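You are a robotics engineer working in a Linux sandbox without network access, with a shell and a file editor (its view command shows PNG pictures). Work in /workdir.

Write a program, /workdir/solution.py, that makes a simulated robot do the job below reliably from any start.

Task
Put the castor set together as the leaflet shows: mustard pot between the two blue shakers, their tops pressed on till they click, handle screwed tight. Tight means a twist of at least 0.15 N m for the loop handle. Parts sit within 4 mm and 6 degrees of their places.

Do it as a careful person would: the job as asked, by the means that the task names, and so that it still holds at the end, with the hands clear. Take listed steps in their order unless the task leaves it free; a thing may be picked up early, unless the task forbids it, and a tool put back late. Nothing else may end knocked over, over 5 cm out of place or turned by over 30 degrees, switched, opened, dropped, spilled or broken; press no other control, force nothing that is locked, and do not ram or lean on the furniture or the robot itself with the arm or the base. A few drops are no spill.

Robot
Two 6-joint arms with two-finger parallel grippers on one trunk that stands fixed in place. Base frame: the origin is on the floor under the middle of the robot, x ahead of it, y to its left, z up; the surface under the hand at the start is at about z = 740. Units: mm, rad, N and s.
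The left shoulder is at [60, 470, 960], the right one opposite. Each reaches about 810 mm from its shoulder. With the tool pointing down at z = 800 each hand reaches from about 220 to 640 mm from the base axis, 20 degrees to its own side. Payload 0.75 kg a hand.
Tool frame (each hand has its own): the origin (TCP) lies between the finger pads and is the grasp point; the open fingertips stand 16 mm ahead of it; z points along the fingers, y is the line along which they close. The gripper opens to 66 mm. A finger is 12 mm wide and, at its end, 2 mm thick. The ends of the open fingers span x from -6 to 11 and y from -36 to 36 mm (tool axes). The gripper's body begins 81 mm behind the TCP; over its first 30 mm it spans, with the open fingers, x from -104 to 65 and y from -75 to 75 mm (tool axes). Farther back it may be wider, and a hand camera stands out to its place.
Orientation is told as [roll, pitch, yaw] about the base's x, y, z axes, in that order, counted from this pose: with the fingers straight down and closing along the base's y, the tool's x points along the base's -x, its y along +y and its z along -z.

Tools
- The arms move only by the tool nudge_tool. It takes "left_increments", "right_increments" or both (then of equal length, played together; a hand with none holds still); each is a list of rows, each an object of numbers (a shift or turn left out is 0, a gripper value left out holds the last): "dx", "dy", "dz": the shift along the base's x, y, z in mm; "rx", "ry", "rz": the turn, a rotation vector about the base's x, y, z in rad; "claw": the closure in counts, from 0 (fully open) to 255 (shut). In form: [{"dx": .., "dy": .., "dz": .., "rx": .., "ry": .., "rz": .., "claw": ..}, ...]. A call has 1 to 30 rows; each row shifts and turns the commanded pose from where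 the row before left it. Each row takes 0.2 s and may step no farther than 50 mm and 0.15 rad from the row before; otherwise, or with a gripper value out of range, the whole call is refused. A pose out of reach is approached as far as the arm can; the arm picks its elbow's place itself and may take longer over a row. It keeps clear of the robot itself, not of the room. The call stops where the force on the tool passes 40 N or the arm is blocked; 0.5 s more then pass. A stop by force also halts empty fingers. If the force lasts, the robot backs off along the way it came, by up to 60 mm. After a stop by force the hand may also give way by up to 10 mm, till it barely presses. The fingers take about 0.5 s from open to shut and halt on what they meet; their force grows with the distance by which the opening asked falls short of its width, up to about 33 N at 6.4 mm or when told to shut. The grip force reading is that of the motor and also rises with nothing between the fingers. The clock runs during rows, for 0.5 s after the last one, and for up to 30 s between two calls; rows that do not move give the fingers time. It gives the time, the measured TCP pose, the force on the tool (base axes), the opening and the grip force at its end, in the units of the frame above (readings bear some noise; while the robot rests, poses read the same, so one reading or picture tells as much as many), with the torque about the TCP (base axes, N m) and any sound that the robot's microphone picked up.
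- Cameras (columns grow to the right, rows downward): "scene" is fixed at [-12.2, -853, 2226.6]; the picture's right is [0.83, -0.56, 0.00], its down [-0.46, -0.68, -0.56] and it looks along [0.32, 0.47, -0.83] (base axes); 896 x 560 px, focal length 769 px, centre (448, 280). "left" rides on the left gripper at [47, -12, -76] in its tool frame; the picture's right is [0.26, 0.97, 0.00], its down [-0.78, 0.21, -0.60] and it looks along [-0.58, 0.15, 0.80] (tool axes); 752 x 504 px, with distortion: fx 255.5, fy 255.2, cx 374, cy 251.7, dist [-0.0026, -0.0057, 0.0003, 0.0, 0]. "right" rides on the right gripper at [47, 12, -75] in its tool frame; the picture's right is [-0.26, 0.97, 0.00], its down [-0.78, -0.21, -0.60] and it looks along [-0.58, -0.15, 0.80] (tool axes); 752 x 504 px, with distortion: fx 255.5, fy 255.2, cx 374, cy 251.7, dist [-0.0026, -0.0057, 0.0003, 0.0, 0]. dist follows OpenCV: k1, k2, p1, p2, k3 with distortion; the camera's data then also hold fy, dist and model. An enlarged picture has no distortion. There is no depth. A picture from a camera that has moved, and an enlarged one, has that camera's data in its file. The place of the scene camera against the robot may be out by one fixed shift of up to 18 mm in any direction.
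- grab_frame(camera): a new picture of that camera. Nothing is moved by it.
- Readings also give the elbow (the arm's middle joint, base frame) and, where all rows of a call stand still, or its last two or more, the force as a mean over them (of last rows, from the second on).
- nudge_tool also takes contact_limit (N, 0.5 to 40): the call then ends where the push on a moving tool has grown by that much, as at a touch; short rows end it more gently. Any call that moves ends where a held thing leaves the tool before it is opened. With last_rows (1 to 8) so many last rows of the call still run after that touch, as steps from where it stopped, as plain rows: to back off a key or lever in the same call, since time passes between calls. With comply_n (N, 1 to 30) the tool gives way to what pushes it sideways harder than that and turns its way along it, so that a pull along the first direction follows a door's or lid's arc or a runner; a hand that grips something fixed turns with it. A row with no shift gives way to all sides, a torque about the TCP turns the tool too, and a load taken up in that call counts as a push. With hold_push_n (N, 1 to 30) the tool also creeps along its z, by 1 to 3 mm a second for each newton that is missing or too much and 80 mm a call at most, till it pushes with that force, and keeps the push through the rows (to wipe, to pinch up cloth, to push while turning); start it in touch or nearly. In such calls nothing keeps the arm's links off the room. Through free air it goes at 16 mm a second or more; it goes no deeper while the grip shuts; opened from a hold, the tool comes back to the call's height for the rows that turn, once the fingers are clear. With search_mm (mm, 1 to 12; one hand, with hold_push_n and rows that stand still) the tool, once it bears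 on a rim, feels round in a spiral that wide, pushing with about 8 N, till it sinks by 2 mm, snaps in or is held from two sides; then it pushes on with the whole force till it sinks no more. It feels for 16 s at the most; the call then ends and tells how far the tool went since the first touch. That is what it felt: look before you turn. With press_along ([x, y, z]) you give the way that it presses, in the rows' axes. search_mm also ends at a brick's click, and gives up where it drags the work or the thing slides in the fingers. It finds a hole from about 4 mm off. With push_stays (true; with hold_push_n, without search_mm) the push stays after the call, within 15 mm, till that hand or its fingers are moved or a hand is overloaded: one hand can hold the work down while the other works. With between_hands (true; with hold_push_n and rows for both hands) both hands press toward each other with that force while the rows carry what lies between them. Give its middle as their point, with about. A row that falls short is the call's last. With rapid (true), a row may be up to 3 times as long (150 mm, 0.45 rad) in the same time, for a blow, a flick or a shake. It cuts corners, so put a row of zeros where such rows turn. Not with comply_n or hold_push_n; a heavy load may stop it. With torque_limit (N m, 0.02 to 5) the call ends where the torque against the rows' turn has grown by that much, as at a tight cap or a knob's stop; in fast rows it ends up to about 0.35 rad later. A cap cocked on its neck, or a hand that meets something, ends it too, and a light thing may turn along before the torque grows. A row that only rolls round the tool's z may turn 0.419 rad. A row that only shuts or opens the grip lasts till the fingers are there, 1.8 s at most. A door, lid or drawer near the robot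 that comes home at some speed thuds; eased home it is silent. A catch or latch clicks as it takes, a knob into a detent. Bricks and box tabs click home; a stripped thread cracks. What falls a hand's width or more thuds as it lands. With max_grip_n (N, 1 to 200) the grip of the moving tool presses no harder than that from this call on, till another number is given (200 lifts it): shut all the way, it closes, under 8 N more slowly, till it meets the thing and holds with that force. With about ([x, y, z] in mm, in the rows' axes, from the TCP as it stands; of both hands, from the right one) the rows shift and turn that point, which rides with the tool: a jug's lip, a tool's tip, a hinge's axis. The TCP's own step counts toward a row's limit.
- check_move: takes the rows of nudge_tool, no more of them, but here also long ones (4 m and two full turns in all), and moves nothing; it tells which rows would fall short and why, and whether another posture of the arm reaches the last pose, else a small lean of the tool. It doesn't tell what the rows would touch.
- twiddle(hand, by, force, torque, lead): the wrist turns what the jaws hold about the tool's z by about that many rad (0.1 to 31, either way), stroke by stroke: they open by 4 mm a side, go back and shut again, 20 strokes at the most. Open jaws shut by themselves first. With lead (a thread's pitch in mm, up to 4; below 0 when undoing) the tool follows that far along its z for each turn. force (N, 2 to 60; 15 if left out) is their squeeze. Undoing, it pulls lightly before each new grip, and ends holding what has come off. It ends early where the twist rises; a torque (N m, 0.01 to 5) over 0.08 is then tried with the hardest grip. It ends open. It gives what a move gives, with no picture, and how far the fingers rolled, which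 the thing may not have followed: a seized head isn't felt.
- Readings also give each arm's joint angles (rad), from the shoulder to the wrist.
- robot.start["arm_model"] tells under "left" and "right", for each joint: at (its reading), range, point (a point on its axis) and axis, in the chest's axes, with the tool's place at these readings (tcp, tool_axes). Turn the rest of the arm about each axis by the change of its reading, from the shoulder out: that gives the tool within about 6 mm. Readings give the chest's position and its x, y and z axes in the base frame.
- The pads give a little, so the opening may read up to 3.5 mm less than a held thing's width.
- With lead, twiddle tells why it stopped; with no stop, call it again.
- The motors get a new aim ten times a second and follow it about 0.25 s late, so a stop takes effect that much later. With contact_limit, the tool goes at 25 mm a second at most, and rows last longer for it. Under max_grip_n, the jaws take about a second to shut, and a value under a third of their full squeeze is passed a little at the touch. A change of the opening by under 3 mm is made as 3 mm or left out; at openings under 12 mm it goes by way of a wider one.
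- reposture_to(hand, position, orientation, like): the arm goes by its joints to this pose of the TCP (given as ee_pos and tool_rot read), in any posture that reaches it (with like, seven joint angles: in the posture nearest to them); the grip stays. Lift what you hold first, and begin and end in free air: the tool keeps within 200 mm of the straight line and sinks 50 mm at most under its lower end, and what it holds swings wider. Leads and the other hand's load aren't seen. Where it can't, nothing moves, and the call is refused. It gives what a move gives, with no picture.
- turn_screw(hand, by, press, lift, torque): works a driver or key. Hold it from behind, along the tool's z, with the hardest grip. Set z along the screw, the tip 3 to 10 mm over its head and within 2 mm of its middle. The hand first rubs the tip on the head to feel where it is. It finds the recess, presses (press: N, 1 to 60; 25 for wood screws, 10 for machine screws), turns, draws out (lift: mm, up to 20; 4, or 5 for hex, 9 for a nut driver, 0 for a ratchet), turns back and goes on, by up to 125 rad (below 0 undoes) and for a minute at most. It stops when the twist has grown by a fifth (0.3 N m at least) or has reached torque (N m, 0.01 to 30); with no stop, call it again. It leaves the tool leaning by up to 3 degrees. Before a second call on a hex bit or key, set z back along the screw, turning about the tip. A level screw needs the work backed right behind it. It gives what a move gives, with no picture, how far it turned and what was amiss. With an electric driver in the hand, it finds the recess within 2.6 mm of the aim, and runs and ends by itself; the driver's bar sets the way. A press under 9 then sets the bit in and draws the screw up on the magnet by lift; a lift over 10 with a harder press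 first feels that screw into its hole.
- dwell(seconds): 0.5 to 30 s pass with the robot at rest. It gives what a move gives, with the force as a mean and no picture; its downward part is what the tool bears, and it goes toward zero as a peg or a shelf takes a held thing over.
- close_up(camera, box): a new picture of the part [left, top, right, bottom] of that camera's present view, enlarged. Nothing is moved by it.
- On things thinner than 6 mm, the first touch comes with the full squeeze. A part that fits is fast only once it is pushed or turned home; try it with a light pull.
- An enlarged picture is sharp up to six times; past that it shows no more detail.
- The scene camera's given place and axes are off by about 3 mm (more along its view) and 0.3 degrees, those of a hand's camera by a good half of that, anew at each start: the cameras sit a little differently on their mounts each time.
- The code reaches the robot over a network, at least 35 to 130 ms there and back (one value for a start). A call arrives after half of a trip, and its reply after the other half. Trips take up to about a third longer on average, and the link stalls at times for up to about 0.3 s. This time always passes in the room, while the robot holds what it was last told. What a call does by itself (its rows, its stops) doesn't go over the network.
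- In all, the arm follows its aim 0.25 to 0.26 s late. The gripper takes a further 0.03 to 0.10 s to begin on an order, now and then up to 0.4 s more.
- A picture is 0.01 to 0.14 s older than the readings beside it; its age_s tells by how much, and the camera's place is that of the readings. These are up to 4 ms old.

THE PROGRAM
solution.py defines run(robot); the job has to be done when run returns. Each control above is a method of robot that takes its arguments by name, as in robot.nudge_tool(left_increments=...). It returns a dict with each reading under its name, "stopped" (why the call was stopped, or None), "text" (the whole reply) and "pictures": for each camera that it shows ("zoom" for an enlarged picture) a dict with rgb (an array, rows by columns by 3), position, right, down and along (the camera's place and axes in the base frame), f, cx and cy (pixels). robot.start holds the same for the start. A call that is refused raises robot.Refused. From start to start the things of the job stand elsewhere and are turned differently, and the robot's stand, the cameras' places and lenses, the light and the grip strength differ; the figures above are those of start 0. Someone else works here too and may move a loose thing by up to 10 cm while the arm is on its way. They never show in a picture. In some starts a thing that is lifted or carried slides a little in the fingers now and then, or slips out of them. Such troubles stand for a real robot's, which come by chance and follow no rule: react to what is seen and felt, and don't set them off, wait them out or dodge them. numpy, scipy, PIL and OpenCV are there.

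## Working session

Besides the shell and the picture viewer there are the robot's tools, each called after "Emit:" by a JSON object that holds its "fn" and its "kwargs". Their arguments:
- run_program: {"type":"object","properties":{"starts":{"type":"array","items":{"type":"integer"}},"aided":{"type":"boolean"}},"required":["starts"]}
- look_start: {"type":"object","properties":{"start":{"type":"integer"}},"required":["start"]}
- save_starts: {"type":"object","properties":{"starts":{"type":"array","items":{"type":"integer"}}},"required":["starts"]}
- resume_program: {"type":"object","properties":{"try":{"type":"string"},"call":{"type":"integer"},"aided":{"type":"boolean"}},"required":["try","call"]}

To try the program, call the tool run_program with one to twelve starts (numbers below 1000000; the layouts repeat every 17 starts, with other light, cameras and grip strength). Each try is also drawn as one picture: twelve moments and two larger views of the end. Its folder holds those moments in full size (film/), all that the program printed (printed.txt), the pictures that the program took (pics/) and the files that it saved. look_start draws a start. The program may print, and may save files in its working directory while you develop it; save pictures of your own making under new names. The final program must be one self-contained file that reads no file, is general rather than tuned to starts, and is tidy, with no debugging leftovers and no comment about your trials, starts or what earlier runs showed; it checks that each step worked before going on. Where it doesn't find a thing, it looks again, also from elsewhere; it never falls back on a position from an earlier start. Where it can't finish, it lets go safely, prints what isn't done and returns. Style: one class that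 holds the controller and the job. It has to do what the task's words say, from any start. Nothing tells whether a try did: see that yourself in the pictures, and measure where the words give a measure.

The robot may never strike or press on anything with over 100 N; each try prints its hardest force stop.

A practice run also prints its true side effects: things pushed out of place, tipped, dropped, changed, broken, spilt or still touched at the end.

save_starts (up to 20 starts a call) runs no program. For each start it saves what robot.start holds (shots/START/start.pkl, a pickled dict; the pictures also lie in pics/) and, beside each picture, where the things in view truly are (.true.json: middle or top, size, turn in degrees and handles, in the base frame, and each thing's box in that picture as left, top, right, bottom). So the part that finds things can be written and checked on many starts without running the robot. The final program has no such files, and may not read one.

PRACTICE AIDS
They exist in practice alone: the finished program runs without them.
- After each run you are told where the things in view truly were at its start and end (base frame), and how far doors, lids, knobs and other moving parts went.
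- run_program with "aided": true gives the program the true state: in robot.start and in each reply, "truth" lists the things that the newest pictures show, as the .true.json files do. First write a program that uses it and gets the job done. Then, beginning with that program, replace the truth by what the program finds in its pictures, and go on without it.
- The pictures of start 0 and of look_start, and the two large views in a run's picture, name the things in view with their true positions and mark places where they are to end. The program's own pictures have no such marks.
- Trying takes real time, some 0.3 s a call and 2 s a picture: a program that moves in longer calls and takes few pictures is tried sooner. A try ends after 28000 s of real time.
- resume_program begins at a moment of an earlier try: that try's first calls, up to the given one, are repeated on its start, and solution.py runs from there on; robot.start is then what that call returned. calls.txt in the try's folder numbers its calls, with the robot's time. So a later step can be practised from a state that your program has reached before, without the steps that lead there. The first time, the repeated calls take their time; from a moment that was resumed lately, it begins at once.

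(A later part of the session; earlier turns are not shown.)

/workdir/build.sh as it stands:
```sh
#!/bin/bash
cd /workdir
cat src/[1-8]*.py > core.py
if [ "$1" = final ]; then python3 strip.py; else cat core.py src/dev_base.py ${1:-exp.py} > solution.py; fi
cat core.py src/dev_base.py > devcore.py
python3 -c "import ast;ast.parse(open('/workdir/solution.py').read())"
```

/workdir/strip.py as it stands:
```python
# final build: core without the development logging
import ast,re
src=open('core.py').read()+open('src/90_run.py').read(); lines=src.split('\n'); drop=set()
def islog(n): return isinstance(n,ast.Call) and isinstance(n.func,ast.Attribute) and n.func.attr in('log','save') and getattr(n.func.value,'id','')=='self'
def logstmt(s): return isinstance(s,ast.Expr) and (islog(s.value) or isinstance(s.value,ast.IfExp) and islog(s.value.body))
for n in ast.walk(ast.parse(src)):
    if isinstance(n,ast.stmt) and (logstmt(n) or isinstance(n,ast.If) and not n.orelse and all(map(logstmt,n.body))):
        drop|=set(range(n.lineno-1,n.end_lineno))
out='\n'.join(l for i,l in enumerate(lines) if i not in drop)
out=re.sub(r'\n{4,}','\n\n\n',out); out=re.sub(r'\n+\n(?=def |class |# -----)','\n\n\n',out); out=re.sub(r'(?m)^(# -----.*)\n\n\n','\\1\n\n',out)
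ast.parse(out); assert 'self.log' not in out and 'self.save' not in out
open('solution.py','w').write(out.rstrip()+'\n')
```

Emit:
{"fn": "run_program", "kwargs": {"starts": [100,101,102,103,105,106,108,110,111,113,114,116]}}

```text
start 100: the program ran to its end; ended at 1266 s after 877 calls; force stops 0; side effects: none; picture: runs/042_start100/film.png
truly, at the start (base frame, mm): castor stand middle [516.0, -177.0, 787.0], turned -7.0 degrees; ring frame middle [512.0, 56.0, 761.0], turned -4.0 degrees; red cruet middle [449.0, -432.0, 795.0], turned 14.0 degrees; glass stopper middle [644.0, -306.0, 769.0], turned -73.0 degrees; red cruet middle [672.0, -163.0, 795.0], turned -83.0 degrees; glass stopper middle [474.0, -659.0, 749.0], turned -22.0 degrees; blue shaker middle [548.0, -305.0, 786.0], turned -91.0 degrees; blue shaker middle [547.0, -375.0, 786.0], turned -91.0 degrees; yellow mustard pot middle [631.0, -461.0, 778.0], turned -108.0 degrees; mustard lid middle [404.0, -323.0, 760.0], turned 133.0 degrees; shaker top middle [478.0, -303.0, 760.0], turned -91.0 degrees; shaker top middle [477.0, -373.0, 760.0], turned -91.0 degrees; loop handle middle [565.0, 266.0, 755.0], turned 133.0 degrees; purple felt board middle [551.0, -160.0, 752.0], turned -91.0 degrees
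truly, at the end (base frame, mm): castor stand middle [516.0, -177.0, 787.0], turned -7.0 degrees; ring frame middle [510.0, -175.0, 803.0], turned -110.0 degrees; red cruet middle [480.0, -223.0, 809.0], turned 173.0 degrees; glass stopper middle [480.0, -222.0, 863.0], turned 34.0 degrees; red cruet middle [460.0, -158.0, 809.0], turned -9.0 degrees; glass stopper middle [460.0, -158.0, 863.0], turned -79.0 degrees; blue shaker middle [547.0, -223.0, 800.0], turned -167.0 degrees; blue shaker middle [517.0, -121.0, 800.0], turned -80.0 degrees; yellow mustard pot middle [569.0, -163.0, 792.0], turned -65.0 degrees; mustard lid middle [569.0, -163.0, 830.0], turned -7.0 degrees; shaker top middle [517.0, -121.0, 840.0], turned -145.0 degrees; shaker top middle [547.0, -223.0, 839.0], turned -36.0 degrees; loop handle middle [516.0, -177.0, 871.0], turned -52.0 degrees
Trouble: the stand is no longer where it was
The castor set is put together.

start 101: the program ran to its end; ended at 1653 s after 1092 calls; force stops 0; side effects: none; picture: runs/042_start101/film.png
truly, at the start (base frame, mm): castor stand middle [546.0, -65.0, 787.0], turned 85.0 degrees; ring frame middle [468.0, 133.0, 761.0], turned -86.0 degrees; red cruet middle [492.0, -350.0, 795.0], turned -98.0 degrees; glass stopper middle [621.0, -203.0, 769.0], turned 22.0 degrees; red cruet middle [622.0, -266.0, 795.0], turned -20.0 degrees; glass stopper middle [552.0, -430.0, 769.0], turned -20.0 degrees; blue shaker middle [502.0, -200.0, 786.0], turned 6.0 degrees; blue shaker middle [502.0, -281.0, 786.0], turned -86.0 degrees; yellow mustard pot middle [582.0, -355.0, 778.0], turned -86.0 degrees; mustard lid middle [602.0, -419.0, 765.0], turned 22.0 degrees; shaker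 top middle [409.0, -206.0, 760.0], turned 97.0 degrees; shaker top middle [432.0, -286.0, 760.0], turned -86.0 degrees; loop handle middle [455.0, 313.0, 757.0], turned -147.0 degrees; purple felt board middle [487.0, -66.0, 752.0], turned -86.0 degrees
truly, at the end (base frame, mm): castor stand middle [549.0, -48.0, 787.0], turned 75.0 degrees; ring frame middle [546.0, -44.0, 803.0], turned -152.0 degrees; red cruet middle [542.0, -104.0, 809.0], turned 0.0 degrees; glass stopper middle [542.0, -104.0, 863.0], turned 27.0 degrees; red cruet middle [492.0, -59.0, 809.0], turned -5.0 degrees; glass stopper middle [491.0, -59.0, 863.0], turned -27.0 degrees; blue shaker middle [523.0, 2.0, 800.0], turned 135.0 degrees; blue shaker middle [600.0, -74.0, 800.0], turned -122.0 degrees; yellow mustard pot middle [587.0, -6.0, 792.0], turned -169.0 degrees; mustard lid middle [587.0, -6.0, 830.0], turned 128.0 degrees; shaker top middle [523.0, 2.0, 839.0], turned 172.0 degrees; shaker top middle [600.0, -74.0, 839.0], turned -113.0 degrees; loop handle middle [549.0, -48.0, 871.0], turned -163.0 degrees
Trouble: the shaker is no longer where it was
Trouble: the right arm was stopped: stopped in row 6 (right hand): the held thing left the tool; the commanded pose is now the measured one
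Trouble: the fingers did not get the handle
Trouble: the handle is no longer where it was
The castor set is put together.

start 102: the program ran to its end; ended at 1313 s after 907 calls; force stops 0; side effects: none; picture: runs/042_start102/film.png
truly, at the start (base frame, mm): castor stand middle [468.0, 8.0, 787.0], turned 86.0 degrees; ring frame middle [455.0, 204.0, 761.0], turned 89.0 degrees; red cruet middle [726.0, -341.0, 759.0], turned 98.0 degrees; glass stopper middle [576.0, -382.0, 769.0], turned -137.0 degrees; red cruet middle [405.0, -216.0, 795.0], turned -109.0 degrees; glass stopper middle [649.0, -194.0, 769.0], turned -71.0 degrees; blue shaker middle [521.0, -128.0, 786.0], turned -85.0 degrees; blue shaker middle [507.0, -181.0, 786.0], turned -174.0 degrees; yellow mustard pot middle [610.0, -270.0, 778.0], turned -85.0 degrees; mustard lid middle [667.0, -140.0, 760.0], turned -32.0 degrees; shaker top middle [452.0, -134.0, 760.0], turned -85.0 degrees; shaker top middle [458.0, -204.0, 760.0], turned -85.0 degrees; loop handle middle [456.0, 384.0, 757.0], turned -50.0 degrees; purple felt board middle [508.0, 17.0, 752.0], turned -85.0 degrees
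truly, at the end (base frame, mm): castor stand middle [469.0, 8.0, 787.0], turned 86.0 degrees; ring frame middle [472.0, 3.0, 803.0], turned 41.0 degrees; red cruet middle [413.0, 19.0, 809.0], turned 74.0 degrees; glass stopper middle [440.0, -43.0, 863.0], turned -77.0 degrees; red cruet middle [439.0, -42.0, 809.0], turned 163.0 degrees; glass stopper middle [413.0, 18.0, 863.0], turned -62.0 degrees; blue shaker middle [506.0, -37.0, 800.0], turned -81.0 degrees; blue shaker middle [463.0, 62.0, 800.0], turned 134.0 degrees; yellow mustard pot middle [520.0, 28.0, 792.0], turned 27.0 degrees; mustard lid middle [520.0, 27.0, 830.0], turned 170.0 degrees; shaker top middle [506.0, -37.0, 839.0], turned -158.0 degrees; shaker top middle [463.0, 62.0, 839.0], turned -139.0 degrees; loop handle middle [469.0, 8.0, 871.0], turned -24.0 degrees
The castor set is put together.

start 103: the program ran to its end; ended at 1402 s after 952 calls; force stops 0; side effects: none; picture: runs/042_start103/film.png
truly, at the start (base frame, mm): castor stand middle [484.0, 52.0, 787.0], turned -165.0 degrees; ring frame middle [512.0, 257.0, 761.0], turned -88.0 degrees; red cruet middle [608.0, -155.0, 795.0], turned -12.0 degrees; glass stopper middle [487.0, -441.0, 749.0], turned -170.0 degrees; red cruet middle [638.0, 116.0, 795.0], turned -46.0 degrees; glass stopper middle [668.0, -169.0, 760.0], turned -118.0 degrees; blue shaker middle [527.0, -88.0, 786.0], turned -88.0 degrees; blue shaker middle [529.0, -158.0, 786.0], turned -88.0 degrees; yellow mustard pot middle [613.0, -250.0, 778.0], turned 21.0 degrees; mustard lid middle [402.0, -101.0, 765.0], turned -172.0 degrees; shaker top middle [457.0, -89.0, 760.0], turned -88.0 degrees; shaker top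 middle [459.0, -159.0, 760.0], turned -88.0 degrees; loop handle middle [522.0, 383.0, 757.0], turned -93.0 degrees; purple felt board middle [523.0, 57.0, 752.0], turned -88.0 degrees
truly, at the end (base frame, mm): castor stand middle [492.0, 52.0, 787.0], turned -168.0 degrees; ring frame middle [492.0, 57.0, 803.0], turned 177.0 degrees; red cruet middle [455.0, 8.0, 809.0], turned -1.0 degrees; glass stopper middle [456.0, 8.0, 863.0], turned -100.0 degrees; red cruet middle [440.0, 72.0, 809.0], turned -6.0 degrees; glass stopper middle [440.0, 71.0, 863.0], turned -130.0 degrees; blue shaker middle [523.0, 4.0, 800.0], turned -24.0 degrees; blue shaker middle [495.0, 108.0, 800.0], turned 128.0 degrees; yellow mustard pot middle [547.0, 66.0, 792.0], turned -46.0 degrees; mustard lid middle [547.0, 65.0, 830.0], turned 150.0 degrees; shaker top middle [495.0, 108.0, 839.0], turned -115.0 degrees; shaker top middle [523.0, 4.0, 839.0], turned -93.0 degrees; loop handle middle [492.0, 52.0, 871.0], turned -22.0 degrees
Trouble: the right arm was stopped: stopped in row 5 (right hand): the held thing left the tool; the commanded pose is now the measured one
The castor set is put together.

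start 105: the program ran to its end; ended at 1268 s after 877 calls; force stops 0; side effects: none; picture: runs/042_start105/film.png
truly, at the start (base frame, mm): castor stand middle [451.0, -59.0, 787.0], turned -87.0 degrees; ring frame middle [565.0, 157.0, 761.0], turned -90.0 degrees; red cruet middle [658.0, -192.0, 795.0], turned -16.0 degrees; glass stopper middle [598.0, -429.0, 758.0], turned -92.0 degrees; red cruet middle [634.0, -30.0, 795.0], turned -129.0 degrees; glass stopper middle [645.0, -287.0, 769.0], turned -97.0 degrees; blue shaker middle [568.0, -188.0, 786.0], turned -90.0 degrees; blue shaker middle [567.0, -258.0, 786.0], turned -90.0 degrees; yellow mustard pot middle [645.0, -348.0, 778.0], turned 57.0 degrees; mustard lid middle [625.0, -102.0, 765.0], turned 3.0 degrees; shaker top middle [498.0, -188.0, 760.0], turned -90.0 degrees; shaker top middle [484.0, -278.0, 760.0], turned -126.0 degrees; loop handle middle [571.0, 302.0, 805.0], turned -90.0 degrees; purple felt board middle [569.0, -43.0, 752.0], turned -90.0 degrees
truly, at the end (base frame, mm): castor stand middle [485.0, -56.0, 787.0], turned -87.0 degrees; ring frame middle [483.0, -51.0, 803.0], turned -160.0 degrees; red cruet middle [532.0, -88.0, 809.0], turned -55.0 degrees; glass stopper middle [532.0, -87.0, 863.0], turned -15.0 degrees; red cruet middle [470.0, -112.0, 809.0], turned 128.0 degrees; glass stopper middle [471.0, -111.0, 863.0], turned -87.0 degrees; blue shaker middle [429.0, -58.0, 800.0], turned -55.0 degrees; blue shaker middle [529.0, -20.0, 800.0], turned -151.0 degrees; yellow mustard pot middle [464.0, -2.0, 792.0], turned 88.0 degrees; mustard lid middle [465.0, -3.0, 830.0], turned -52.0 degrees; shaker top middle [529.0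, -20.0, 839.0], turned -137.0 degrees; shaker top middle [429.0, -58.0, 839.0], turned 165.0 degrees; loop handle middle [485.0, -56.0, 871.0], turned -71.0 degrees
The castor set is put together.

start 106: the program ran to its end; ended at 1523 s after 1009 calls; force stops 0; side effects: none; picture: runs/042_start106/film.png
truly, at the start (base frame, mm): castor stand middle [459.0, -33.0, 787.0], turned 100.0 degrees; ring frame middle [590.0, 185.0, 761.0], turned -88.0 degrees; red cruet middle [689.0, -92.0, 795.0], turned 60.0 degrees; glass stopper middle [465.0, -207.0, 769.0], turned 117.0 degrees; red cruet middle [787.0, -305.0, 760.0], turned -82.0 degrees; glass stopper middle [664.0, -395.0, 769.0], turned -55.0 degrees; blue shaker middle [564.0, -169.0, 786.0], turned -92.0 degrees; blue shaker middle [583.0, -224.0, 786.0], turned -84.0 degrees; yellow mustard pot middle [666.0, -296.0, 778.0], turned -84.0 degrees; mustard lid middle [655.0, -222.0, 765.0], turned 173.0 degrees; shaker top middle [506.0, -161.0, 760.0], turned -84.0 degrees; shaker top middle [513.0, -231.0, 760.0], turned -84.0 degrees; loop handle middle [522.0, 318.0, 757.0], turned 62.0 degrees; purple felt board middle [561.0, -10.0, 752.0], turned -84.0 degrees
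truly, at the end (base frame, mm): castor stand middle [472.0, -31.0, 787.0], turned 101.0 degrees; ring frame middle [468.0, -27.0, 803.0], turned -129.0 degrees; red cruet middle [486.0, -85.0, 809.0], turned -1.0 degrees; glass stopper middle [487.0, -85.0, 863.0], turned 103.0 degrees; red cruet middle [529.0, -35.0, 809.0], turned -86.0 degrees; glass stopper middle [530.0, -35.0, 863.0], turned 8.0 degrees; blue shaker middle [493.0, 23.0, 800.0], turned -129.0 degrees; blue shaker middle [424.0, -63.0, 800.0], turned -116.0 degrees; yellow mustard pot middle [427.0, 4.0, 792.0], turned 83.0 degrees; mustard lid middle [426.0, 5.0, 830.0], turned -134.0 degrees; shaker top middle [424.0, -63.0, 839.0], turned -135.0 degrees; shaker top middle [493.0, 23.0, 839.0], turned -138.0 degrees; loop handle middle [472.0, -31.0, 871.0], turned 144.0 degrees
Trouble: the right arm was stopped: stopped in row 6 (right hand): the held thing left the tool; the commanded pose is now the measured one
The castor set is put together.

start 108: the program ran to its end; ended at 1288 s after 876 calls; force stops 0; side effects: none; picture: runs/042_start108/film.png
truly, at the start (base frame, mm): castor stand middle [492.0, 107.0, 787.0], turned -89.0 degrees; ring frame middle [417.0, 309.0, 761.0], turned 57.0 degrees; red cruet middle [592.0, -40.0, 795.0], turned -1.0 degrees; glass stopper middle [544.0, -263.0, 758.0], turned -88.0 degrees; red cruet middle [677.0, 31.0, 783.0], turned 78.0 degrees; glass stopper middle [632.0, -145.0, 769.0], turned -36.0 degrees; blue shaker middle [515.0, -32.0, 786.0], turned 46.0 degrees; blue shaker middle [507.0, -108.0, 786.0], turned -89.0 degrees; yellow mustard pot middle [570.0, -196.0, 778.0], turned 114.0 degrees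; mustard lid middle [438.0, -188.0, 765.0], turned -94.0 degrees; shaker top middle [436.0, -40.0, 760.0], turned -89.0 degrees; shaker top middle [437.0, -110.0, 760.0], turned -89.0 degrees; loop handle middle [494.0, 503.0, 756.0], turned -124.0 degrees; purple felt board middle [502.0, 107.0, 752.0], turned -89.0 degrees
truly, at the end (base frame, mm): castor stand middle [447.0, 111.0, 787.0], turned -90.0 degrees; ring frame middle [445.0, 106.0, 803.0], turned -28.0 degrees; red cruet middle [391.0, 120.0, 809.0], turned 27.0 degrees; glass stopper middle [392.0, 120.0, 863.0], turned 9.0 degrees; red cruet middle [439.0, 167.0, 809.0], turned 43.0 degrees; glass stopper middle [440.0, 166.0, 863.0], turned -45.0 degrees; blue shaker middle [420.0, 61.0, 800.0], turned 57.0 degrees; blue shaker middle [498.0, 134.0, 800.0], turned -164.0 degrees; yellow mustard pot middle [488.0, 69.0, 792.0], turned -139.0 degrees; mustard lid middle [489.0, 68.0, 830.0], turned -45.0 degrees; shaker top middle [420.0, 61.0, 839.0], turned -127.0 degrees; shaker top middle [498.0, 134.0, 839.0], turned -153.0 degrees; loop handle middle [447.0, 111.0, 871.0], turned -10.0 degrees
The castor set is put together.

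start 110: the program ran to its end; ended at 1466 s after 1012 calls; force stops 0; side effects: none; picture: runs/042_start110/film.png
truly, at the start (base frame, mm): castor stand middle [403.0, -22.0, 787.0], turned 107.0 degrees; ring frame middle [486.0, 217.0, 761.0], turned -141.0 degrees; red cruet middle [655.0, 168.0, 795.0], turned -121.0 degrees; glass stopper middle [481.0, -284.0, 769.0], turned -59.0 degrees; red cruet middle [650.0, 1.0, 795.0], turned 102.0 degrees; glass stopper middle [591.0, -397.0, 769.0], turned 84.0 degrees; blue shaker middle [535.0, -156.0, 786.0], turned -89.0 degrees; blue shaker middle [537.0, -226.0, 786.0], turned -89.0 degrees; yellow mustard pot middle [600.0, -289.0, 778.0], turned -149.0 degrees; mustard lid middle [549.0, -16.0, 765.0], turned -19.0 degrees; shaker top middle [465.0, -158.0, 760.0], turned -89.0 degrees; shaker top middle [467.0, -228.0, 760.0], turned -89.0 degrees; loop handle middle [536.0, 403.0, 755.0], turned 136.0 degrees; purple felt board middle [532.0, -11.0, 752.0], turned -89.0 degrees
truly, at the end (base frame, mm): castor stand middle [449.0, -10.0, 787.0], turned 93.0 degrees; ring frame middle [445.0, -6.0, 803.0], turned -130.0 degrees; red cruet middle [472.0, 43.0, 809.0], turned -96.0 degrees; glass stopper middle [406.0, 29.0, 863.0], turned -80.0 degrees; red cruet middle [407.0, 28.0, 809.0], turned 40.0 degrees; glass stopper middle [473.0, 43.0, 863.0], turned 70.0 degrees; blue shaker middle [508.0, -13.0, 800.0], turned -20.0 degrees; blue shaker middle [403.0, -39.0, 800.0], turned -130.0 degrees; yellow mustard pot middle [464.0, -64.0, 792.0], turned -128.0 degrees; mustard lid middle [465.0, -63.0, 830.0], turned -6.0 degrees; shaker top middle [403.0, -39.0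, 839.0], turned -58.0 degrees; shaker top middle [508.0, -13.0, 839.0], turned -28.0 degrees; loop handle middle [449.0, -10.0, 871.0], turned -94.0 degrees
Trouble: the right arm was stopped: stopped in row 7 (right hand): the held thing left the tool; the commanded pose is now the measured one
The castor set is put together.

start 111: the program ran to its end; ended at 1361 s after 925 calls; force stops 0; side effects: none; picture: runs/042_start111/film.png
truly, at the start (base frame, mm): castor stand middle [535.0, 141.0, 787.0], turned -88.0 degrees; ring frame middle [531.0, 341.0, 761.0], turned -88.0 degrees; red cruet middle [671.0, 79.0, 795.0], turned 178.0 degrees; glass stopper middle [556.0, -189.0, 769.0], turned -141.0 degrees; red cruet middle [651.0, -23.0, 795.0], turned 113.0 degrees; glass stopper middle [575.0, -268.0, 769.0], turned 26.0 degrees; blue shaker middle [565.0, 2.0, 786.0], turned -3.0 degrees; blue shaker middle [553.0, -87.0, 786.0], turned 70.0 degrees; yellow mustard pot middle [632.0, -150.0, 778.0], turned -88.0 degrees; mustard lid middle [413.0, -88.0, 760.0], turned -163.0 degrees; shaker top middle [481.0, -6.0, 760.0], turned -88.0 degrees; shaker top middle [484.0, -76.0, 760.0], turned -88.0 degrees; loop handle middle [531.0, 486.0, 805.0], turned -88.0 degrees; purple felt board middle [545.0, 141.0, 752.0], turned -88.0 degrees
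truly, at the end (base frame, mm): castor stand middle [533.0, 148.0, 787.0], turned -85.0 degrees; ring frame middle [531.0, 143.0, 803.0], turned -17.0 degrees; red cruet middle [475.0, 147.0, 809.0], turned -20.0 degrees; glass stopper middle [516.0, 93.0, 863.0], turned -103.0 degrees; red cruet middle [516.0, 94.0, 809.0], turned 115.0 degrees; glass stopper middle [475.0, 147.0, 863.0], turned 31.0 degrees; blue shaker middle [580.0, 115.0, 800.0], turned -28.0 degrees; blue shaker middle [515.0, 202.0, 800.0], turned 34.0 degrees; yellow mustard pot middle [579.0, 182.0, 792.0], turned 2.0 degrees; mustard lid middle [578.0, 183.0, 830.0], turned -110.0 degrees; shaker top middle [580.0, 115.0, 839.0], turned -114.0 degrees; shaker top middle [515.0, 202.0, 839.0], turned -102.0 degrees; loop handle middle [533.0, 148.0, 871.0], turned 129.0 degrees
Trouble: there is no clear way for the left arm
The castor set is put together.

start 113: the program ran to its end; ended at 1370 s after 944 calls; force stops 0; side effects: none; picture: runs/042_start113/film.png
truly, at the start (base frame, mm): castor stand middle [413.0, 50.0, 787.0], turned -19.0 degrees; ring frame middle [533.0, 251.0, 761.0], turned -89.0 degrees; red cruet middle [718.0, 161.0, 782.0], turned 2.0 degrees; glass stopper middle [608.0, -367.0, 769.0], turned -142.0 degrees; red cruet middle [589.0, 29.0, 795.0], turned 163.0 degrees; glass stopper middle [649.0, -167.0, 769.0], turned -56.0 degrees; blue shaker middle [543.0, -93.0, 786.0], turned -89.0 degrees; blue shaker middle [545.0, -163.0, 786.0], turned -89.0 degrees; yellow mustard pot middle [609.0, -262.0, 778.0], turned 85.0 degrees; mustard lid middle [689.0, -240.0, 760.0], turned 19.0 degrees; shaker top middle [473.0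, -94.0, 760.0], turned -89.0 degrees; shaker top middle [485.0, -173.0, 760.0], turned 152.0 degrees; loop handle middle [543.0, 378.0, 757.0], turned 83.0 degrees; purple felt board middle [541.0, 52.0, 752.0], turned -89.0 degrees
truly, at the end (base frame, mm): castor stand middle [463.0, 46.0, 787.0], turned -20.0 degrees; ring frame middle [458.0, 43.0, 803.0], turned -54.0 degrees; red cruet middle [416.0, 11.0, 809.0], turned 15.0 degrees; glass stopper middle [416.0, 11.0, 863.0], turned -41.0 degrees; red cruet middle [416.0, 79.0, 809.0], turned 111.0 degrees; glass stopper middle [417.0, 78.0, 863.0], turned -65.0 degrees; blue shaker middle [479.0, 101.0, 800.0], turned 179.0 degrees; blue shaker middle [481.0, -8.0, 800.0], turned 16.0 degrees; yellow mustard pot middle [518.0, 46.0, 792.0], turned 168.0 degrees; mustard lid middle [517.0, 45.0, 830.0], turned 84.0 degrees; shaker top middle [479.0, 101.0, 839.0], turned -47.0 degrees; shaker top middle [481.0, -8.0, 839.0], turned -115.0 degrees; loop handle middle [463.0, 46.0, 871.0], turned -37.0 degrees
The castor set is put together.

start 114: the program ran to its end; ended at 1554 s after 1044 calls; force stops 0; side effects: none; picture: runs/042_start114/film.png
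truly, at the start (base frame, mm): castor stand middle [534.0, 49.0, 787.0], turned -91.0 degrees; ring frame middle [514.0, 274.0, 761.0], turned 172.0 degrees; red cruet middle [355.0, 82.0, 760.0], turned 85.0 degrees; glass stopper middle [428.0, -154.0, 769.0], turned -12.0 degrees; red cruet middle [715.0, -121.0, 781.0], turned 144.0 degrees; glass stopper middle [555.0, -301.0, 769.0], turned 138.0 degrees; blue shaker middle [541.0, -96.0, 786.0], turned -91.0 degrees; blue shaker middle [540.0, -166.0, 786.0], turned -91.0 degrees; yellow mustard pot middle [629.0, -232.0, 778.0], turned 135.0 degrees; mustard lid middle [405.0, -398.0, 756.0], turned -92.0 degrees; shaker top middle [471.0, -95.0, 760.0], turned -91.0 degrees; shaker top middle [470.0, -165.0, 760.0], turned -91.0 degrees; loop handle middle [536.0, 440.0, 757.0], turned -58.0 degrees; purple felt board middle [544.0, 49.0, 752.0], turned -91.0 degrees
truly, at the end (base frame, mm): castor stand middle [537.0, 57.0, 787.0], turned -89.0 degrees; ring frame middle [543.0, 56.0, 803.0], turned 86.0 degrees; red cruet middle [491.0, 25.0, 809.0], turned -74.0 degrees; glass stopper middle [491.0, 25.0, 863.0], turned 54.0 degrees; red cruet middle [493.0, 91.0, 809.0], turned 141.0 degrees; glass stopper middle [493.0, 91.0, 863.0], turned -120.0 degrees; blue shaker middle [553.0, 1.0, 800.0], turned -5.0 degrees; blue shaker middle [559.0, 108.0, 800.0], turned -70.0 degrees; yellow mustard pot middle [594.0, 52.0, 792.0], turned -108.0 degrees; mustard lid middle [594.0, 51.0, 830.0], turned -135.0 degrees; shaker top middle [553.0, 1.0, 839.0], turned -6.0 degrees; shaker top middle [559.0, 108.0, 839.0], turned 123.0 degrees; loop handle middle [537.0, 57.0, 871.0], turned -30.0 degrees
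Trouble: the pot is no longer where it was
The castor set is put together.

start 116: the program ran to its end; ended at 1489 s after 1012 calls; force stops 0; side effects: none; picture: runs/042_start116/film.png
truly, at the start (base frame, mm): castor stand middle [531.0, 75.0, 787.0], turned -94.0 degrees; ring frame middle [557.0, 273.0, 761.0], turned -91.0 degrees; red cruet middle [538.0, -205.0, 795.0], turned 166.0 degrees; glass stopper middle [564.0, -307.0, 769.0], turned -18.0 degrees; red cruet middle [651.0, -151.0, 795.0], turned -126.0 degrees; glass stopper middle [529.0, -385.0, 749.0], turned -5.0 degrees; blue shaker middle [532.0, -70.0, 786.0], turned -94.0 degrees; blue shaker middle [527.0, -140.0, 786.0], turned -94.0 degrees; yellow mustard pot middle [597.0, -224.0, 778.0], turned -94.0 degrees; mustard lid middle [625.0, -317.0, 765.0], turned 123.0 degrees; shaker top middle [473.0, -53.0, 760.0], turned -128.0 degrees; shaker top middle [458.0, -135.0, 760.0], turned -94.0 degrees; loop handle middle [576.0, 449.0, 757.0], turned -24.0 degrees; purple felt board middle [541.0, 75.0, 752.0], turned -94.0 degrees
truly, at the end (base frame, mm): castor stand middle [532.0, 74.0, 787.0], turned -94.0 degrees; ring frame middle [528.0, 71.0, 803.0], turned -61.0 degrees; red cruet middle [483.0, 46.0, 809.0], turned -101.0 degrees; glass stopper middle [483.0, 46.0, 863.0], turned 73.0 degrees; red cruet middle [543.0, 17.0, 809.0], turned -56.0 degrees; glass stopper middle [543.0, 17.0, 863.0], turned -139.0 degrees; blue shaker middle [589.0, 65.0, 800.0], turned -84.0 degrees; blue shaker middle [492.0, 112.0, 800.0], turned -104.0 degrees; yellow mustard pot middle [556.0, 125.0, 792.0], turned -160.0 degrees; mustard lid middle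 [556.0, 125.0, 830.0], turned -125.0 degrees; shaker top middle [492.0, 112.0, 839.0], turned 144.0 degrees; shaker top middle [589.0, 65.0, 839.0], turned -90.0 degrees; loop handle middle [532.0, 74.0, 871.0], turned -8.0 degrees
Trouble: the top is no longer where it was
The castor set is put together.
```

```bash
cd /workdir; H=8 ./lg 042 s | cut -c1-150; for f in runs/042_start*/calls.log; do echo $(basename $(dirname $f)) snaps $(grep -ciE "heard:.*(snap|click)" $f) $(grep "# twist" $f | tail -1 | awk '{print $3, $(NF-2), $(NF-1), $NF}'); done
```

```text
== /workdir/runs/042_start100/calls.log 877 1266.2 cpu 69 MB 336 20:55
643    # TROUBLE the stand is no longer where it was 
The castor set is put together.
== /workdir/runs/042_start101/calls.log 1092 1653.0 cpu 83 MB 418 21:02
219    # TROUBLE the shaker is no longer where it was 
245 245 nudge right=6 389.3 [ 459.  -231.2  824.9] F [0.6, 1.1, -0.4] T [-0.19, -0.25, -0.07] w 22.5 23.2 stopped in row 6 (right hand): the held thin
245    # TROUBLE the right arm was stopped: stopped in row 6 (right hand): the held thing left the tool; the commanded pose is now the measured one 
635    # TROUBLE the fingers did not get the handle 
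927    # TROUBLE the handle is no longer where it was 
931    # doubt frame scene 0.18 1063 [-3.2  5.6 -2.1] [931]
931    # doubt cruet scene 0.14 262 [2.4 0.6 0.1] [931]
931    # doubt pot scene 0.46 204 [ 3.1  6.9 -1. ] [931]
The castor set is put together.
== /workdir/runs/042_start102/calls.log 907 1313.1 cpu 63 MB 331 20:55
884    # doubt stand scene 0.38 1210 [ 0.9 -5.5 -0.9] [884]
884    # doubt shaker scene 0.33 207 [7.6 3.5 1.1] [884]
884    # doubt stopper scene 0.3 188 [ 0.4 -8.1 -1.2] [884]
884    # doubt top scene 0.48 236 [ 1.  -5.3 -0.8] [884]
884    # doubt top scene 0.49 186 [ 5.3 -3.5 -0.2] [884]
The castor set is put together.
== /workdir/runs/042_start103/calls.log 952 1402.3 cpu 71 MB 342 20:58
259 259 nudge right=17 384.6 [ 527.1 -146.4  879.8] F [4.4, 4.6, 0.9] T [0.0, 0.12, -0.04] w 0.0 20.5 stopped in row 5 (right hand): the held thing le
259    # TROUBLE the right arm was stopped: stopped in row 5 (right hand): the held thing left the tool; the commanded pose is now the measured one 
932    # doubt frame scene 0.32 1117 [ 8.5 -1.7  0.8] [932]
932    # doubt cruet scene 0.49 225 [ 8.7 -0.9  0.9] [932]
932    # doubt pot scene 0.28 236 [ 3.7 10.  -1.3] [932]
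932    # doubt stopper scene 0.2 189 [ 6.1  5.3 -0.7] [932]
932    # doubt top scene 0.26 216 [ 4.8 -3.9  1. ] [932]
932    # doubt lid scene 0.29 237 [ 5.9 -0.9  0.7] [932]
The castor set is put together.
== /workdir/runs/042_start105/calls.log 877 1268.4 cpu 59 MB 323 20:55
The castor set is put together.
== /workdir/runs/042_start106/calls.log 1009 1523.0 cpu 77 MB 347 21:01
148    # RIM frame
304 304 nudge right=6 462.8 [ 367.1 -207.7  792.5] F [-1.8, -2.4, 0.8] T [-0.05, -0.04, 0.05] w 0.0 25.5 stopped in row 6 (right hand): the held thing
304    # TROUBLE the right arm was stopped: stopped in row 6 (right hand): the held thing left the tool; the commanded pose is now the measured one 
981    # doubt pot right 0.32 133 [-9.  -4.2 -0.2] [981]
981    # doubt stopper right 0.59 139 [-6.2 -3.2  0.3] [981]
981    # doubt stopper right 0.56 173 [-6.1  0.  -0.5] [981]
981    # doubt top right 0.5 223 [-6.2 -3.  -0. ] [981]
981    # doubt top right 0.13 202 [0.2 0.3 0.1] [981]
The castor set is put together.
== /workdir/runs/042_start108/calls.log 876 1287.6 cpu 70 MB 365 20:55
The castor set is put together.
== /workdir/runs/042_start110/calls.log 1012 1465.6 cpu 75 MB 349 20:59
370 370 nudge right=14 540.6 [513.  -35.2 930.9] F [-0.5, 0.1, 0.5] T [-0.22, -0.13, -0.25] w 0.0 18.3 stopped in row 7 (right hand): the held thing l
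370    # TROUBLE the right arm was stopped: stopped in row 7 (right hand): the held thing left the tool; the commanded pose is now the measured one 
989    # doubt top scene 0.5 223 [1.9 5.5 0.7] [989]
989    # doubt lid scene 0.42 247 [-1.5  6.5  0.8] [989]
990    # doubt cruet right 0.2 177 [6.4 2.5 1. ] [990]
990    # doubt shaker right 0.26 168 [1.5 5.8 0.4] [990]
990    # doubt stopper right 0.26 181 [4.2 5.8 0.2] [990]
The castor set is put together.
== /workdir/runs/042_start111/calls.log 925 1361.1 cpu 74 MB 336 20:56
414    # TROUBLE there is no clear way for the left arm 
906    # doubt cruet scene 0.43 214 [-2.2  5.2  0.9] [906]
906    # doubt cruet scene 0.44 211 [-0.8  5.3  0.9] [906]
906    # doubt shaker scene 0.28 264 [0.1 8.7 1.8] [906]
906    # doubt pot scene 0.31 162 [-5.   4.6  0.6] [906]
906    # doubt stopper scene 0.49 196 [0.  5.5 1.1] [906]
906    # doubt stopper scene 0.42 194 [-1.4  4.9  1. ] [906]
906    # doubt top scene 0.47 205 [-7.1  6.1  0.5] [906]
The castor set is put together.
== /workdir/runs/042_start113/calls.log 944 1370.2 cpu 70 MB 336 20:57
The castor set is put together.
== /workdir/runs/042_start114/calls.log 1044 1554.2 cpu 76 MB 353 21:01
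188    # TROUBLE the pot is no longer where it was 
584    # doubt top left 0.12 87 [-0.1  0.1 -0.1] [584]
775    # RIM handle
1022    # doubt frame scene 0.37 833 [3.4 6.8 1.4] [1022]
1022    # doubt cruet scene 0.37 200 [4.7 5.8 1.3] [1022]
1022    # doubt cruet scene 0.49 206 [3.3 6.2 1.5] [1022]
1022    # doubt top scene 0.33 208 [8.4 4.  1.9] [1022]
1023    # doubt shaker left 0.25 250 [2.7 8.1 0.5] [1023]
The castor set is put together.
== /workdir/runs/042_start116/calls.log 1012 1489.2 cpu 69 MB 398 20:59
616    # TROUBLE the top is no longer where it was 
The castor set is put together.
042_start100 snaps 2 19.45 0.41/5.3 0.57/5.4 0.75/5.9
042_start101 snaps 2 22.93 0.27/5.4 0.51/6.1 0.49/7.4
042_start102 snaps 2 19.25 0.39/6.2 0.57/6.4 0.66/7.1
042_start103 snaps 2 19.45 0.42/6.0 0.57/6.2 0.61/7.0
042_start105 snaps 2 19.25 0.37/6.6 0.52/7.0 0.49/8.2
042_start106 snaps 2 19.25 0.39/5.9 0.60/6.1 0.65/6.6
042_start108 snaps 2 19.55 0.25/4.9 0.61/5.3 0.72/6.1
042_start110 snaps 2 19.45 0.36/7.5 0.46/8.1 0.46/9.3
042_start111 snaps 2 19.65 0.34/4.8 0.55/5.0 0.62/5.6
042_start113 snaps 2 19.35 0.29/5.2 0.51/5.4 0.54/5.8
042_start114 snaps 2 20.25 0.40/4.8 0.58/4.9 0.65/4.9
042_start116 snaps 2 19.25 0.44/6.0 0.50/6.5 0.74/6.8
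```

```bash
cd /workdir; W=230 ./lg 042_start101 | grep -nE "handle|twist|stroke|follow|TROUBLE" | cut -c1-250 | tail -42; ./lg 042_start100 630 660 | cut -c1-170 | tail -32
```

```text
189:# PLAN handle right 1 1.0 pitch -50 33 [551.3 -64.2 816.6] 0
190:# before grasp handle 0.26 872 [-0.8 -1.1 -0.4] [-0.  -0.1  0.2] [630, 631]
191:# TROUBLE the fingers did not get the handle 
192:# where it was handle 0.13 0.0 0.0 0.0 0.0 0.0 0.0 0.0 0.13 0.18 0.14 0.14 0.1 0.09 0.11
193:# where it was handle 0.14 0.0 0.0 0.0 0.0 0.0 0.0 0.0 0.14 0.17 0.16 0.09 0.07 0.07 0.09
194:# where it was handle 0.17 0.06 0.07 0.07 0.1 0.11 0.08 0.06 0.17 0.19 0.2 0.13 0.11 0.09 0.11
195:# PLAN handle left 1 2.16 pitch -60 33 [551.3 -64.2 816.6] 0
196:# before grasp handle 0.5 418 [ 0.2 -0.4  0.5] [-1.7  2.  -0.3] [750]
198:# held handle 0.5 361 [ 1.6 -0.5 -1.5] [-0.2  3.3 -0.1] [760]
201:# held handle 0.29 650 [-0.1  0.   1.1] [-0.3  1.4 -0.1] [763, 766]
206:# held handle 0.55 362 [0.1 0.6 0.3] [-16.1  -0.9  -6.7] [780]
209:# check handle 0.57 [ 0.1  0.1 -0.8] 0.45 [784, 785]
211:# PLAN stroke right 1.7 28.65 3.0
212:# before grasp handle 0.48 756 [-0.2  0.5  1.7] [-0.  -0.   0.9] [792, 793]
213:# twist 3.0 0.00/5.6 0.06/5.4 0.03/5.2 0.11/5.4 0.09/5.4 0.20/5.8 0.15/5.8 0.07/5.8 0.16/5.8 0.12/5.8 0.21/5.9 0.23/5.9 0.20/5.8 0.22/5.6 0.27/5.2 0.16/4.3
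214:# PLAN stroke right 1.71 28.65 3.14
215:# before grasp handle 0.47 746 [0.1 0.9 0.2] [ 0.   0.  -2.2] [826, 827]
216:# twist 6.13 0.00/6.7 0.10/6.5 0.01/6.1 0.14/6.1 0.09/5.9 0.22/5.9 0.20/6.1 0.11/6.5 0.12/6.5 0.18/6.5 0.16/6.3 0.18/6.1 0.13/5.9 0.18/5.8 0.13/5.4 0.14/5.0 0.13/4.9
217:# PLAN stroke right 1.72 28.65 3.14
218:# before grasp handle 0.5 737 [-0.2  0.  -0.6] [ 0.   0.  -0.3] [861, 862]
219:# twist 9.27 0.00/6.3 0.12/6.1 0.13/5.9 0.09/5.8 0.08/5.8 0.04/5.8 0.13/5.9 0.05/6.1 0.08/6.1 0.16/5.9 0.17/5.9 0.08/5.9 0.14/5.8 0.05/5.6 0.13/5.0 0.04/4.7 0.12/4.5
220:# PLAN stroke right 1.72 28.65 3.14
221:# before grasp handle 0.51 744 [ 0.5  0.8 -0.7] [ 0.   0.  -0.8] [892, 893]
222:# twist 12.41 0.00/6.7 0.12/6.7 0.06/6.7 0.07/6.8 0.06/6.8 0.09/6.8 0.11/6.8 0.17/6.7 0.15/6.5 0.10/6.5 0.08/6.1 0.19/5.8 0.14/5.6 0.11/5.2 0.11/4.9 0.08/4.5 0.06/4.1
223:# PLAN stroke right 1.73 28.65 3.14
224:# before grasp handle 0.46 737 [-1.4  8.8 -0.6] [0.  0.  1.5] [926, 927]
225:# TROUBLE the handle is no longer where it was 
233:# follow 2 0.76 [-2.   9.9  0.5] -6.04 None
248:# where it was handle 0.37 0.37 0.29 0.22 0.22 0.21 0.21 0.24
250:# PLAN stroke right 1.8 31.51 3.14
251:# before grasp handle 0.45 935 [ 0.4 -0.3 -0.2] [ 0.  -0.   0.6] [948, 949, 950]
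252:# twist 15.55 0.00/6.5 0.12/6.3 0.12/5.9 0.02/5.8 0.18/5.8 0.12/5.8 0.20/6.1 0.05/6.1 0.05/5.9 0.21/5.9 0.11/5.9 0.20/5.6 0.27/5.4 0.11/5.2 0.24/4.5 0.17/4.0 0.11/3.6
253:# PLAN stroke right 1.8 31.51 3.14
254:# before grasp handle 0.49 917 [ 1.9  2.3 -0.8] [0.  0.  1.5] [980, 981, 982]
255:# twist 18.69 0.00/6.5 0.10/6.5 0.01/6.1 0.12/6.1 0.10/5.9 0.10/5.9 0.12/6.1 0.19/6.5 0.20/6.5 0.04/6.1 0.19/6.1 0.16/5.9 0.09/5.8 0.15/5.6 0.20/4.9 0.07/4.3 0.13/4.0
256:# PLAN stroke right 1.84 31.51 3.14
257:# before grasp handle 0.47 935 [ 1.2  1.6 -0.6] [0.  0.  4.9] [1014, 1015, 1016]
258:# twist 21.83 0.00/6.7 0.17/6.7 0.06/6.7 -0.01/6.8 -0.02/6.7 0.19/6.8 0.18/6.7 0.05/6.5 0.09/6.7 0.19/6.5 0.05/6.1 0.02/5.9 0.21/5.8 0.12/5.6 0.12/5.2 0.17/4.7 0.15/4.3
259:# PLAN stroke right 1.88 31.51 3.14
260:# before grasp handle 0.46 901 [ 0.6  2.6 -0.7] [0.  0.  1.7] [1048, 1049, 1050]
261:# twist 22.93 0.00/5.6 0.11/5.2 -0.01/5.2 0.20/5.2 0.27/5.4 0.51/6.1 0.49/7.4
269:# follow 2 0.72 [ 3.9  6.  -0.2] -4.16 None
   # host stand 0.37 179 [-0.1 -0.4  0. ]
   #   view right 629 0.35 122 [0. 0. 0.]
   #   view left 631 0.31 44 [ 0. -0. -0.]
   # held handle 0.45 614 [-1.   0.2  0.6] [ 0.3 -1.5 -0. ] [629, 631]
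   # height 14.45
632 nudge right=3 869.0 [ 514.7 -175.7  867.3] F [-6.9, -5.1, 1.8] T [-0.1, -0.03, -0.01] w 15.4 32.3 
633 nudge right=3 870.2 [ 515.8 -175.   867.5] F [2.9, 4.4, 4.4] T [-0.2, 0.26, -0.27] w 15.4 32.5 
634 nudge right=3 871.4 [ 515.8 -176.   866.5] F [1.8, 1.8, 2.7] T [-0.07, -0.06, -0.01] w 15.4 32.0 
635 nudge right=3 872.6 [ 515.7 -176.2  866.1] F [0.0, 0.7, 1.7] T [-0.1, -0.04, 0.0] w 15.4 32.2 
636 nudge right=3 873.8 [ 515.3 -175.7  867.2] F [-13.5, -13.0, -1.6] T [0.27, -0.26, 0.21] w 15.4 31.7 
   # settled 5 0.34 [-0.1 -0.2 -0.5]
637 nudge right=5 875.4 [ 515.7 -175.8  863. ] F [3.6, 5.1, 8.1] T [-0.24, 0.35, -0.22] w 15.4 32.2 
638 nudge right=5 877.0 [ 513.2 -175.1  860.6] F [4.1, 3.7, 2.8] T [0.05, -0.19, 0.05] w 15.4 32.0 
639 nudge right=3 878.2 [ 513.  -175.   860.4] F [-5.7, -6.8, 1.1] T [0.33, -0.35, 0.21] w 15.4 32.1 
   # lowered 3 [-2.4  0.9  4.6]
640 nudge right=5 879.8 [ 514.6 -175.   857.7] F [2.0, 3.1, 6.7] T [-0.23, 0.35, -0.24] w 15.2 31.4 
641 nudge right=5 881.4 [ 514.6 -175.1  857.8] F [-1.2, -1.8, 6.6] T [0.02, -0.24, 0.11] w 15.1 32.1 
   # lowered -2 [-0.5  0.6  2. ]
   # host stand 0.16 147 [-0.2 -0.1 -0.2]
   # TROUBLE the stand is no longer where it was 
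644 dwell seconds=2 884.3 [ 514.6 -175.1  857.8] F [-1.3, -0.9, 4.3] T [0.08, -0.17, 0.14] w 15.1 32.1 
645 nudge left=8 886.5 [ 539.4   73.6 1043.1] F [18.1, -10.3, -1.1] T [-0.14, -0.14, 0.3] w 23.0 0.0 
646 nudge right=6 888.3 [ 514.4 -175.1  857.7] F [0.7, -0.7, -5.3] T [0.02, -0.22, 0.14] w 15.1 32.6 
647 nudge right=2 max_grip_n=200 889.5 [ 514.5 -175.   858.1] F [1.2, -0.1, -3.4] T [0.33, -0.07, 0.18] w 23.2 0.2 
648 nudge right=19 893.9 [ 474.2 -153.   939.8] F [-0.3, -1.8, -9.2] T [0.27, -0.26, 0.2] w 23.2 0.0 
649 nudge left=29 900.3 [ 299.8  510.2 1019.5] F [11.8, 2.3, 2.6] T [-0.04, -0.28, -0.02] w 23.0 0.1 
650 nudge right=22 905.4 [ 298.4 -509.  1022.2] F [11.5, -1.1, 4.2] T [-0.07, 0.1, 0.0] w 23.2 0.0 
   # unchecked shaker
653 nudge right=23 911.2 [ 340.5 -178.  1135.6] F [-8.7, -14.5, -11.1] T [0.36, -0.1, 0.14] w 23.2 0.1 
655 nudge right=14 914.8 [ 576.9 -308.2 1097.7] F [-27.9, -5.1, -13.6] T [-0.14, 0.11, -0.01] w 23.2 0.1 
657 nudge right=10 917.5 [ 405.5 -333.2 1040.6] F [17.1, 1.4, 3.2] T [-0.08, 0.31, 0.22] w 23.2 0.1 
659 nudge right=22 922.7 [ 507.  -126.6 1027.4] F [-18.0, -18.1, -7.3] T [-0.16, 0.33, -0.18] w 23.2 0.0 
```

```bash
cd /workdir; ./build.sh final; wc -l solution.py; awk 'length>120' solution.py; grep -nE "log\(|save\(|truth|pickle|open\(|\.n\b|trace|TODO|import " solution.py; grep -nE "#" solution.py | grep -vE "# -{10,}" | cut -c1-170; python3 -m pyflakes solution.py 2>&1 | head; tail -12 solution.py; cp solution.py old/solution_run043.py
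```

```text
1975 solution.py
8:import re
9:from contextlib import suppress
10:from copy import copy
11:from itertools import combinations, product
12:from types import SimpleNamespace as Record
14:import cv2
15:import numpy as np
16:from scipy.ndimage import map_coordinates
17:from scipy.spatial import ConvexHull
18:from scipy.spatial.transform import Rotation
617:        grey, blobs = np.log(cv2.cvtColor(view.rgb, cv2.COLOR_RGB2GRAY).astype("f4") + 20), 0
109:DEAD_BAND = np.array([2.2, 19.0, 8.0, 3.0, 1.5, 3.0]) / 1000  # how far each joint trails its aim
110:STIFFNESS = np.array([130.0, 250, 420, 20, 115, 10]) * 1000  # N mm for each radian
111:SHOULDER_SAG = 6e-5  # for each mm of reach
115:# What the calibration finds for an arm, and how large each item may be: six joint offsets, the
116:# lean and shift of its base, and the shift and turn of its camera on the mount.
120:# Bearing inward, radius and height from the shoulder; then tilt, roll and lean of the tool.
429:# For each kind of part: its host, its height on that, how far over its seat it enters, and the rim's radius.
474:# Convex pieces of the gripper in the tool's axes, each as sections (z, range of x, range of y).
711:TINTS = {"cruet": (176, 130), "shaker": (114, 120), "pot": (20, 140)}  # hue and least saturation
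926:PAD = np.array([1.5, 0.0, 8.0])  # the point between the fingers at which parts are held
930:FAR = 715.0  # from this distance on, a shoulder's choice of grasps gets narrow
932:# Where a part can be gripped: the height on its axis, its width there, from which sides, and at what cost.
1113:PATIENCE = 150  # how many steps the job may take; one that fails counts as several
1114:THREAD = 6 * np.pi  # about how far the handle turns till it is tight
python3.13: No module named pyflakes
                self.patience, upset = self.patience - 7, True
        for _ in range(3):
            with suppress(Exception):
                self.recover()
                break
        undone = [f"the {kind} is not in its seat" for kind in self.waiting()]
        undone += [] if self.tight else ["the handle is not tight"]
        print("Not done: " + "; ".join(undone) if undone else "The castor set is put together.")


def run(robot):
    CastorSet(robot).assemble()
```

```bash
cd /workdir; sed -n '/def costs_past/,/def move/p' solution.py; sed -n '/def advance/,/^def run/p' solution.py; python3 - <<'E'
import ast,re
s=open('/workdir/solution.py').read(); t=ast.parse(s)
names=[n.name for n in ast.walk(t) if isinstance(n,ast.FunctionDef)]+[x.id for n in t.body if isinstance(n,ast.Assign) for x in ast.walk(n.targets[0]) if isinstance(x,ast.Name)]
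print('unused:',[n for n in names if len(re.findall(r'\b'+n+r'\b',s))<2])
E
```

```text
    def costs_past(self, holds, part, solid, step=(0, 0, 0)):
        """What each of some holds on a part costs past the leaflet and a solid at the stand's place, or beside it."""
        things = [self.room[1], Record(solid=solid, pose=shift(step) @ self.stand.pose)]
        return (picking_costs(hold, part, 25, things, self.supports()).min() + hold.doubt for hold in holds)

    def open_holds(self, part):
        """The holds by which a part could be picked up if no other part were near."""
        return (hold for hold in holds_for(self.arms.values(), part) if np.isfinite(hold.guess)
                and np.isfinite(picking_costs(hold, part, 25, [self.room[1]], self.supports())).any())

    def misplacement(self, points):
        """How far points are from places where the stand is in easy reach and cannot tip over the board's edge."""
        inside = ([420, 130] - np.abs(carry(inverse(self.room[0].pose), points)[..., :2])).min(-1)
        distance = np.min([length((points - arm.shoulder)[..., :2]) for arm in self.arms.values()], 0)
        return np.maximum(np.minimum(47 - inside, inside + 90), 0) + np.maximum(distance - 655, 0)

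    def free_steps(self):
        """The steps by which the stand gets to a good or a better place without meeting anything, the best first."""
        here, offsets = place_of(self.stand.pose), np.r_[-180:-83:24, -72:-11:12, 0:73:12, 84:181:24]
        ways = np.array(list(product(offsets, offsets, [0])))[:, None] * np.c_[[0.25, 0.5, 0.75, 1]]
        before, after = max(self.misplacement(here), 8), self.misplacement(here + ways)
        good = np.flatnonzero((after.max(1) < before) & (after[:, -1] < before - 4) & ways.any((1, 2)))
        rim = carry(self.stand.pose, np.c_[circle(0, 0, 85, 90), [10] * 90])
        things = self.loose_things(self.stand, *self.seated())
        return [way[-1] for way in ways[good[np.argsort(length(ways[good, -1]) + 4 * after[good, -1])]]
                if clearance(things, rim + way[:, None]).min() > 6]

    def slide_stand(self, step):
        """Drags the stand with all that is on it."""
        load = [self.stand] + self.seated()
        plan = plan_drag(self.arms.values(), load, step, self.loose_things(*load), self.supports())
        self.grip(plan)
        arm, goal = plan.arm, shift(step) @ plan.start
        self.slide(arm, goal, stride=4, touching=True)
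        self.slide(arm, shift((place_of(goal) - place_of(tool_pose(arm))) * [1, 1, 0]) @ goal, 4, True)
        for part in load:
            part.pose = shift((place_of(tool_pose(arm)) - place_of(plan.start)) * [1, 1, 0]) @ part.pose
        self.let_go(arm)
        if self.seated():
            self.slide(arm, tool_pose(arm) @ shift(-25 * Z))
            self.stand.lost = True
        else:
            self.look_after(self.stand)

    def slide_clear(self, part):
        """Slides the stand aside if that opens the way to a part; tells if it did."""
        holds, steps = list(self.open_holds(part)), [np.zeros(3)] + self.free_steps()
        solid = LOADED_STAND if self.seated() else self.stand.solid
        step = min(steps, key=lambda step: length(step) / 30
                   + min(self.costs_past(holds, part, solid, 0.8 * step), default=np.inf))
        if step.any():
            self.slide_stand(step)
        return step.any()

    def make_room(self):
        """Slides the empty stand to a good place or fetches a part that its load would cut off; tells if it did."""
        if self.misplacement(place_of(self.stand.pose)) > 7 and (steps := self.free_steps()):
            self.slide_stand(steps[0])
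            return True
        for part in self.parts[2:]:
            if any(map(np.isfinite, self.costs_past(self.open_holds(part), part, LOADED_STAND))):
                continue
            if plans := self.plans_aside(part) or self.plans_to_free(part, self.stages_for(part)):
                self.move(plans[0])
                return True
            if self.slide_clear(part):
                return True
        return False

    def move(self, plan):
    def advance(self):
        """Does the next step of the leaflet, or makes way for it."""
        stuck, self.stuck = self.stuck, []
        if any(self.slide_clear(part) for part in stuck if not part.seat):
            return
        if self.waiting()[:1] == ["frame"] and self.preparations < 8:
            self.preparations += 1
            if self.make_room():
                return
        if self.waiting():
            self.move(self.plan(self.waiting()[0]))
        else:
            self.screw()

    def assemble(self):
        """Works through the leaflet, taking each trouble as it comes."""
        upset = False
        while self.patience > 0:
            try:
                if upset:
                    self.recover()
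                    upset = False
                if self.ground is None:
                    self.survey()
                self.review()
                if self.tight and not self.waiting():
                    break
                self.patience -= 1
                self.advance()
            except Exception as trouble:
                print("Trouble:", trouble)
                self.patience, upset = self.patience - 7, True
        for _ in range(3):
            with suppress(Exception):
                self.recover()
                break
        undone = [f"the {kind} is not in its seat" for kind in self.waiting()]
        undone += [] if self.tight else ["the handle is not tight"]
        print("Not done: " + "; ".join(undone) if undone else "The castor set is put together.")


def run(robot):
unused: ['__init__']
```

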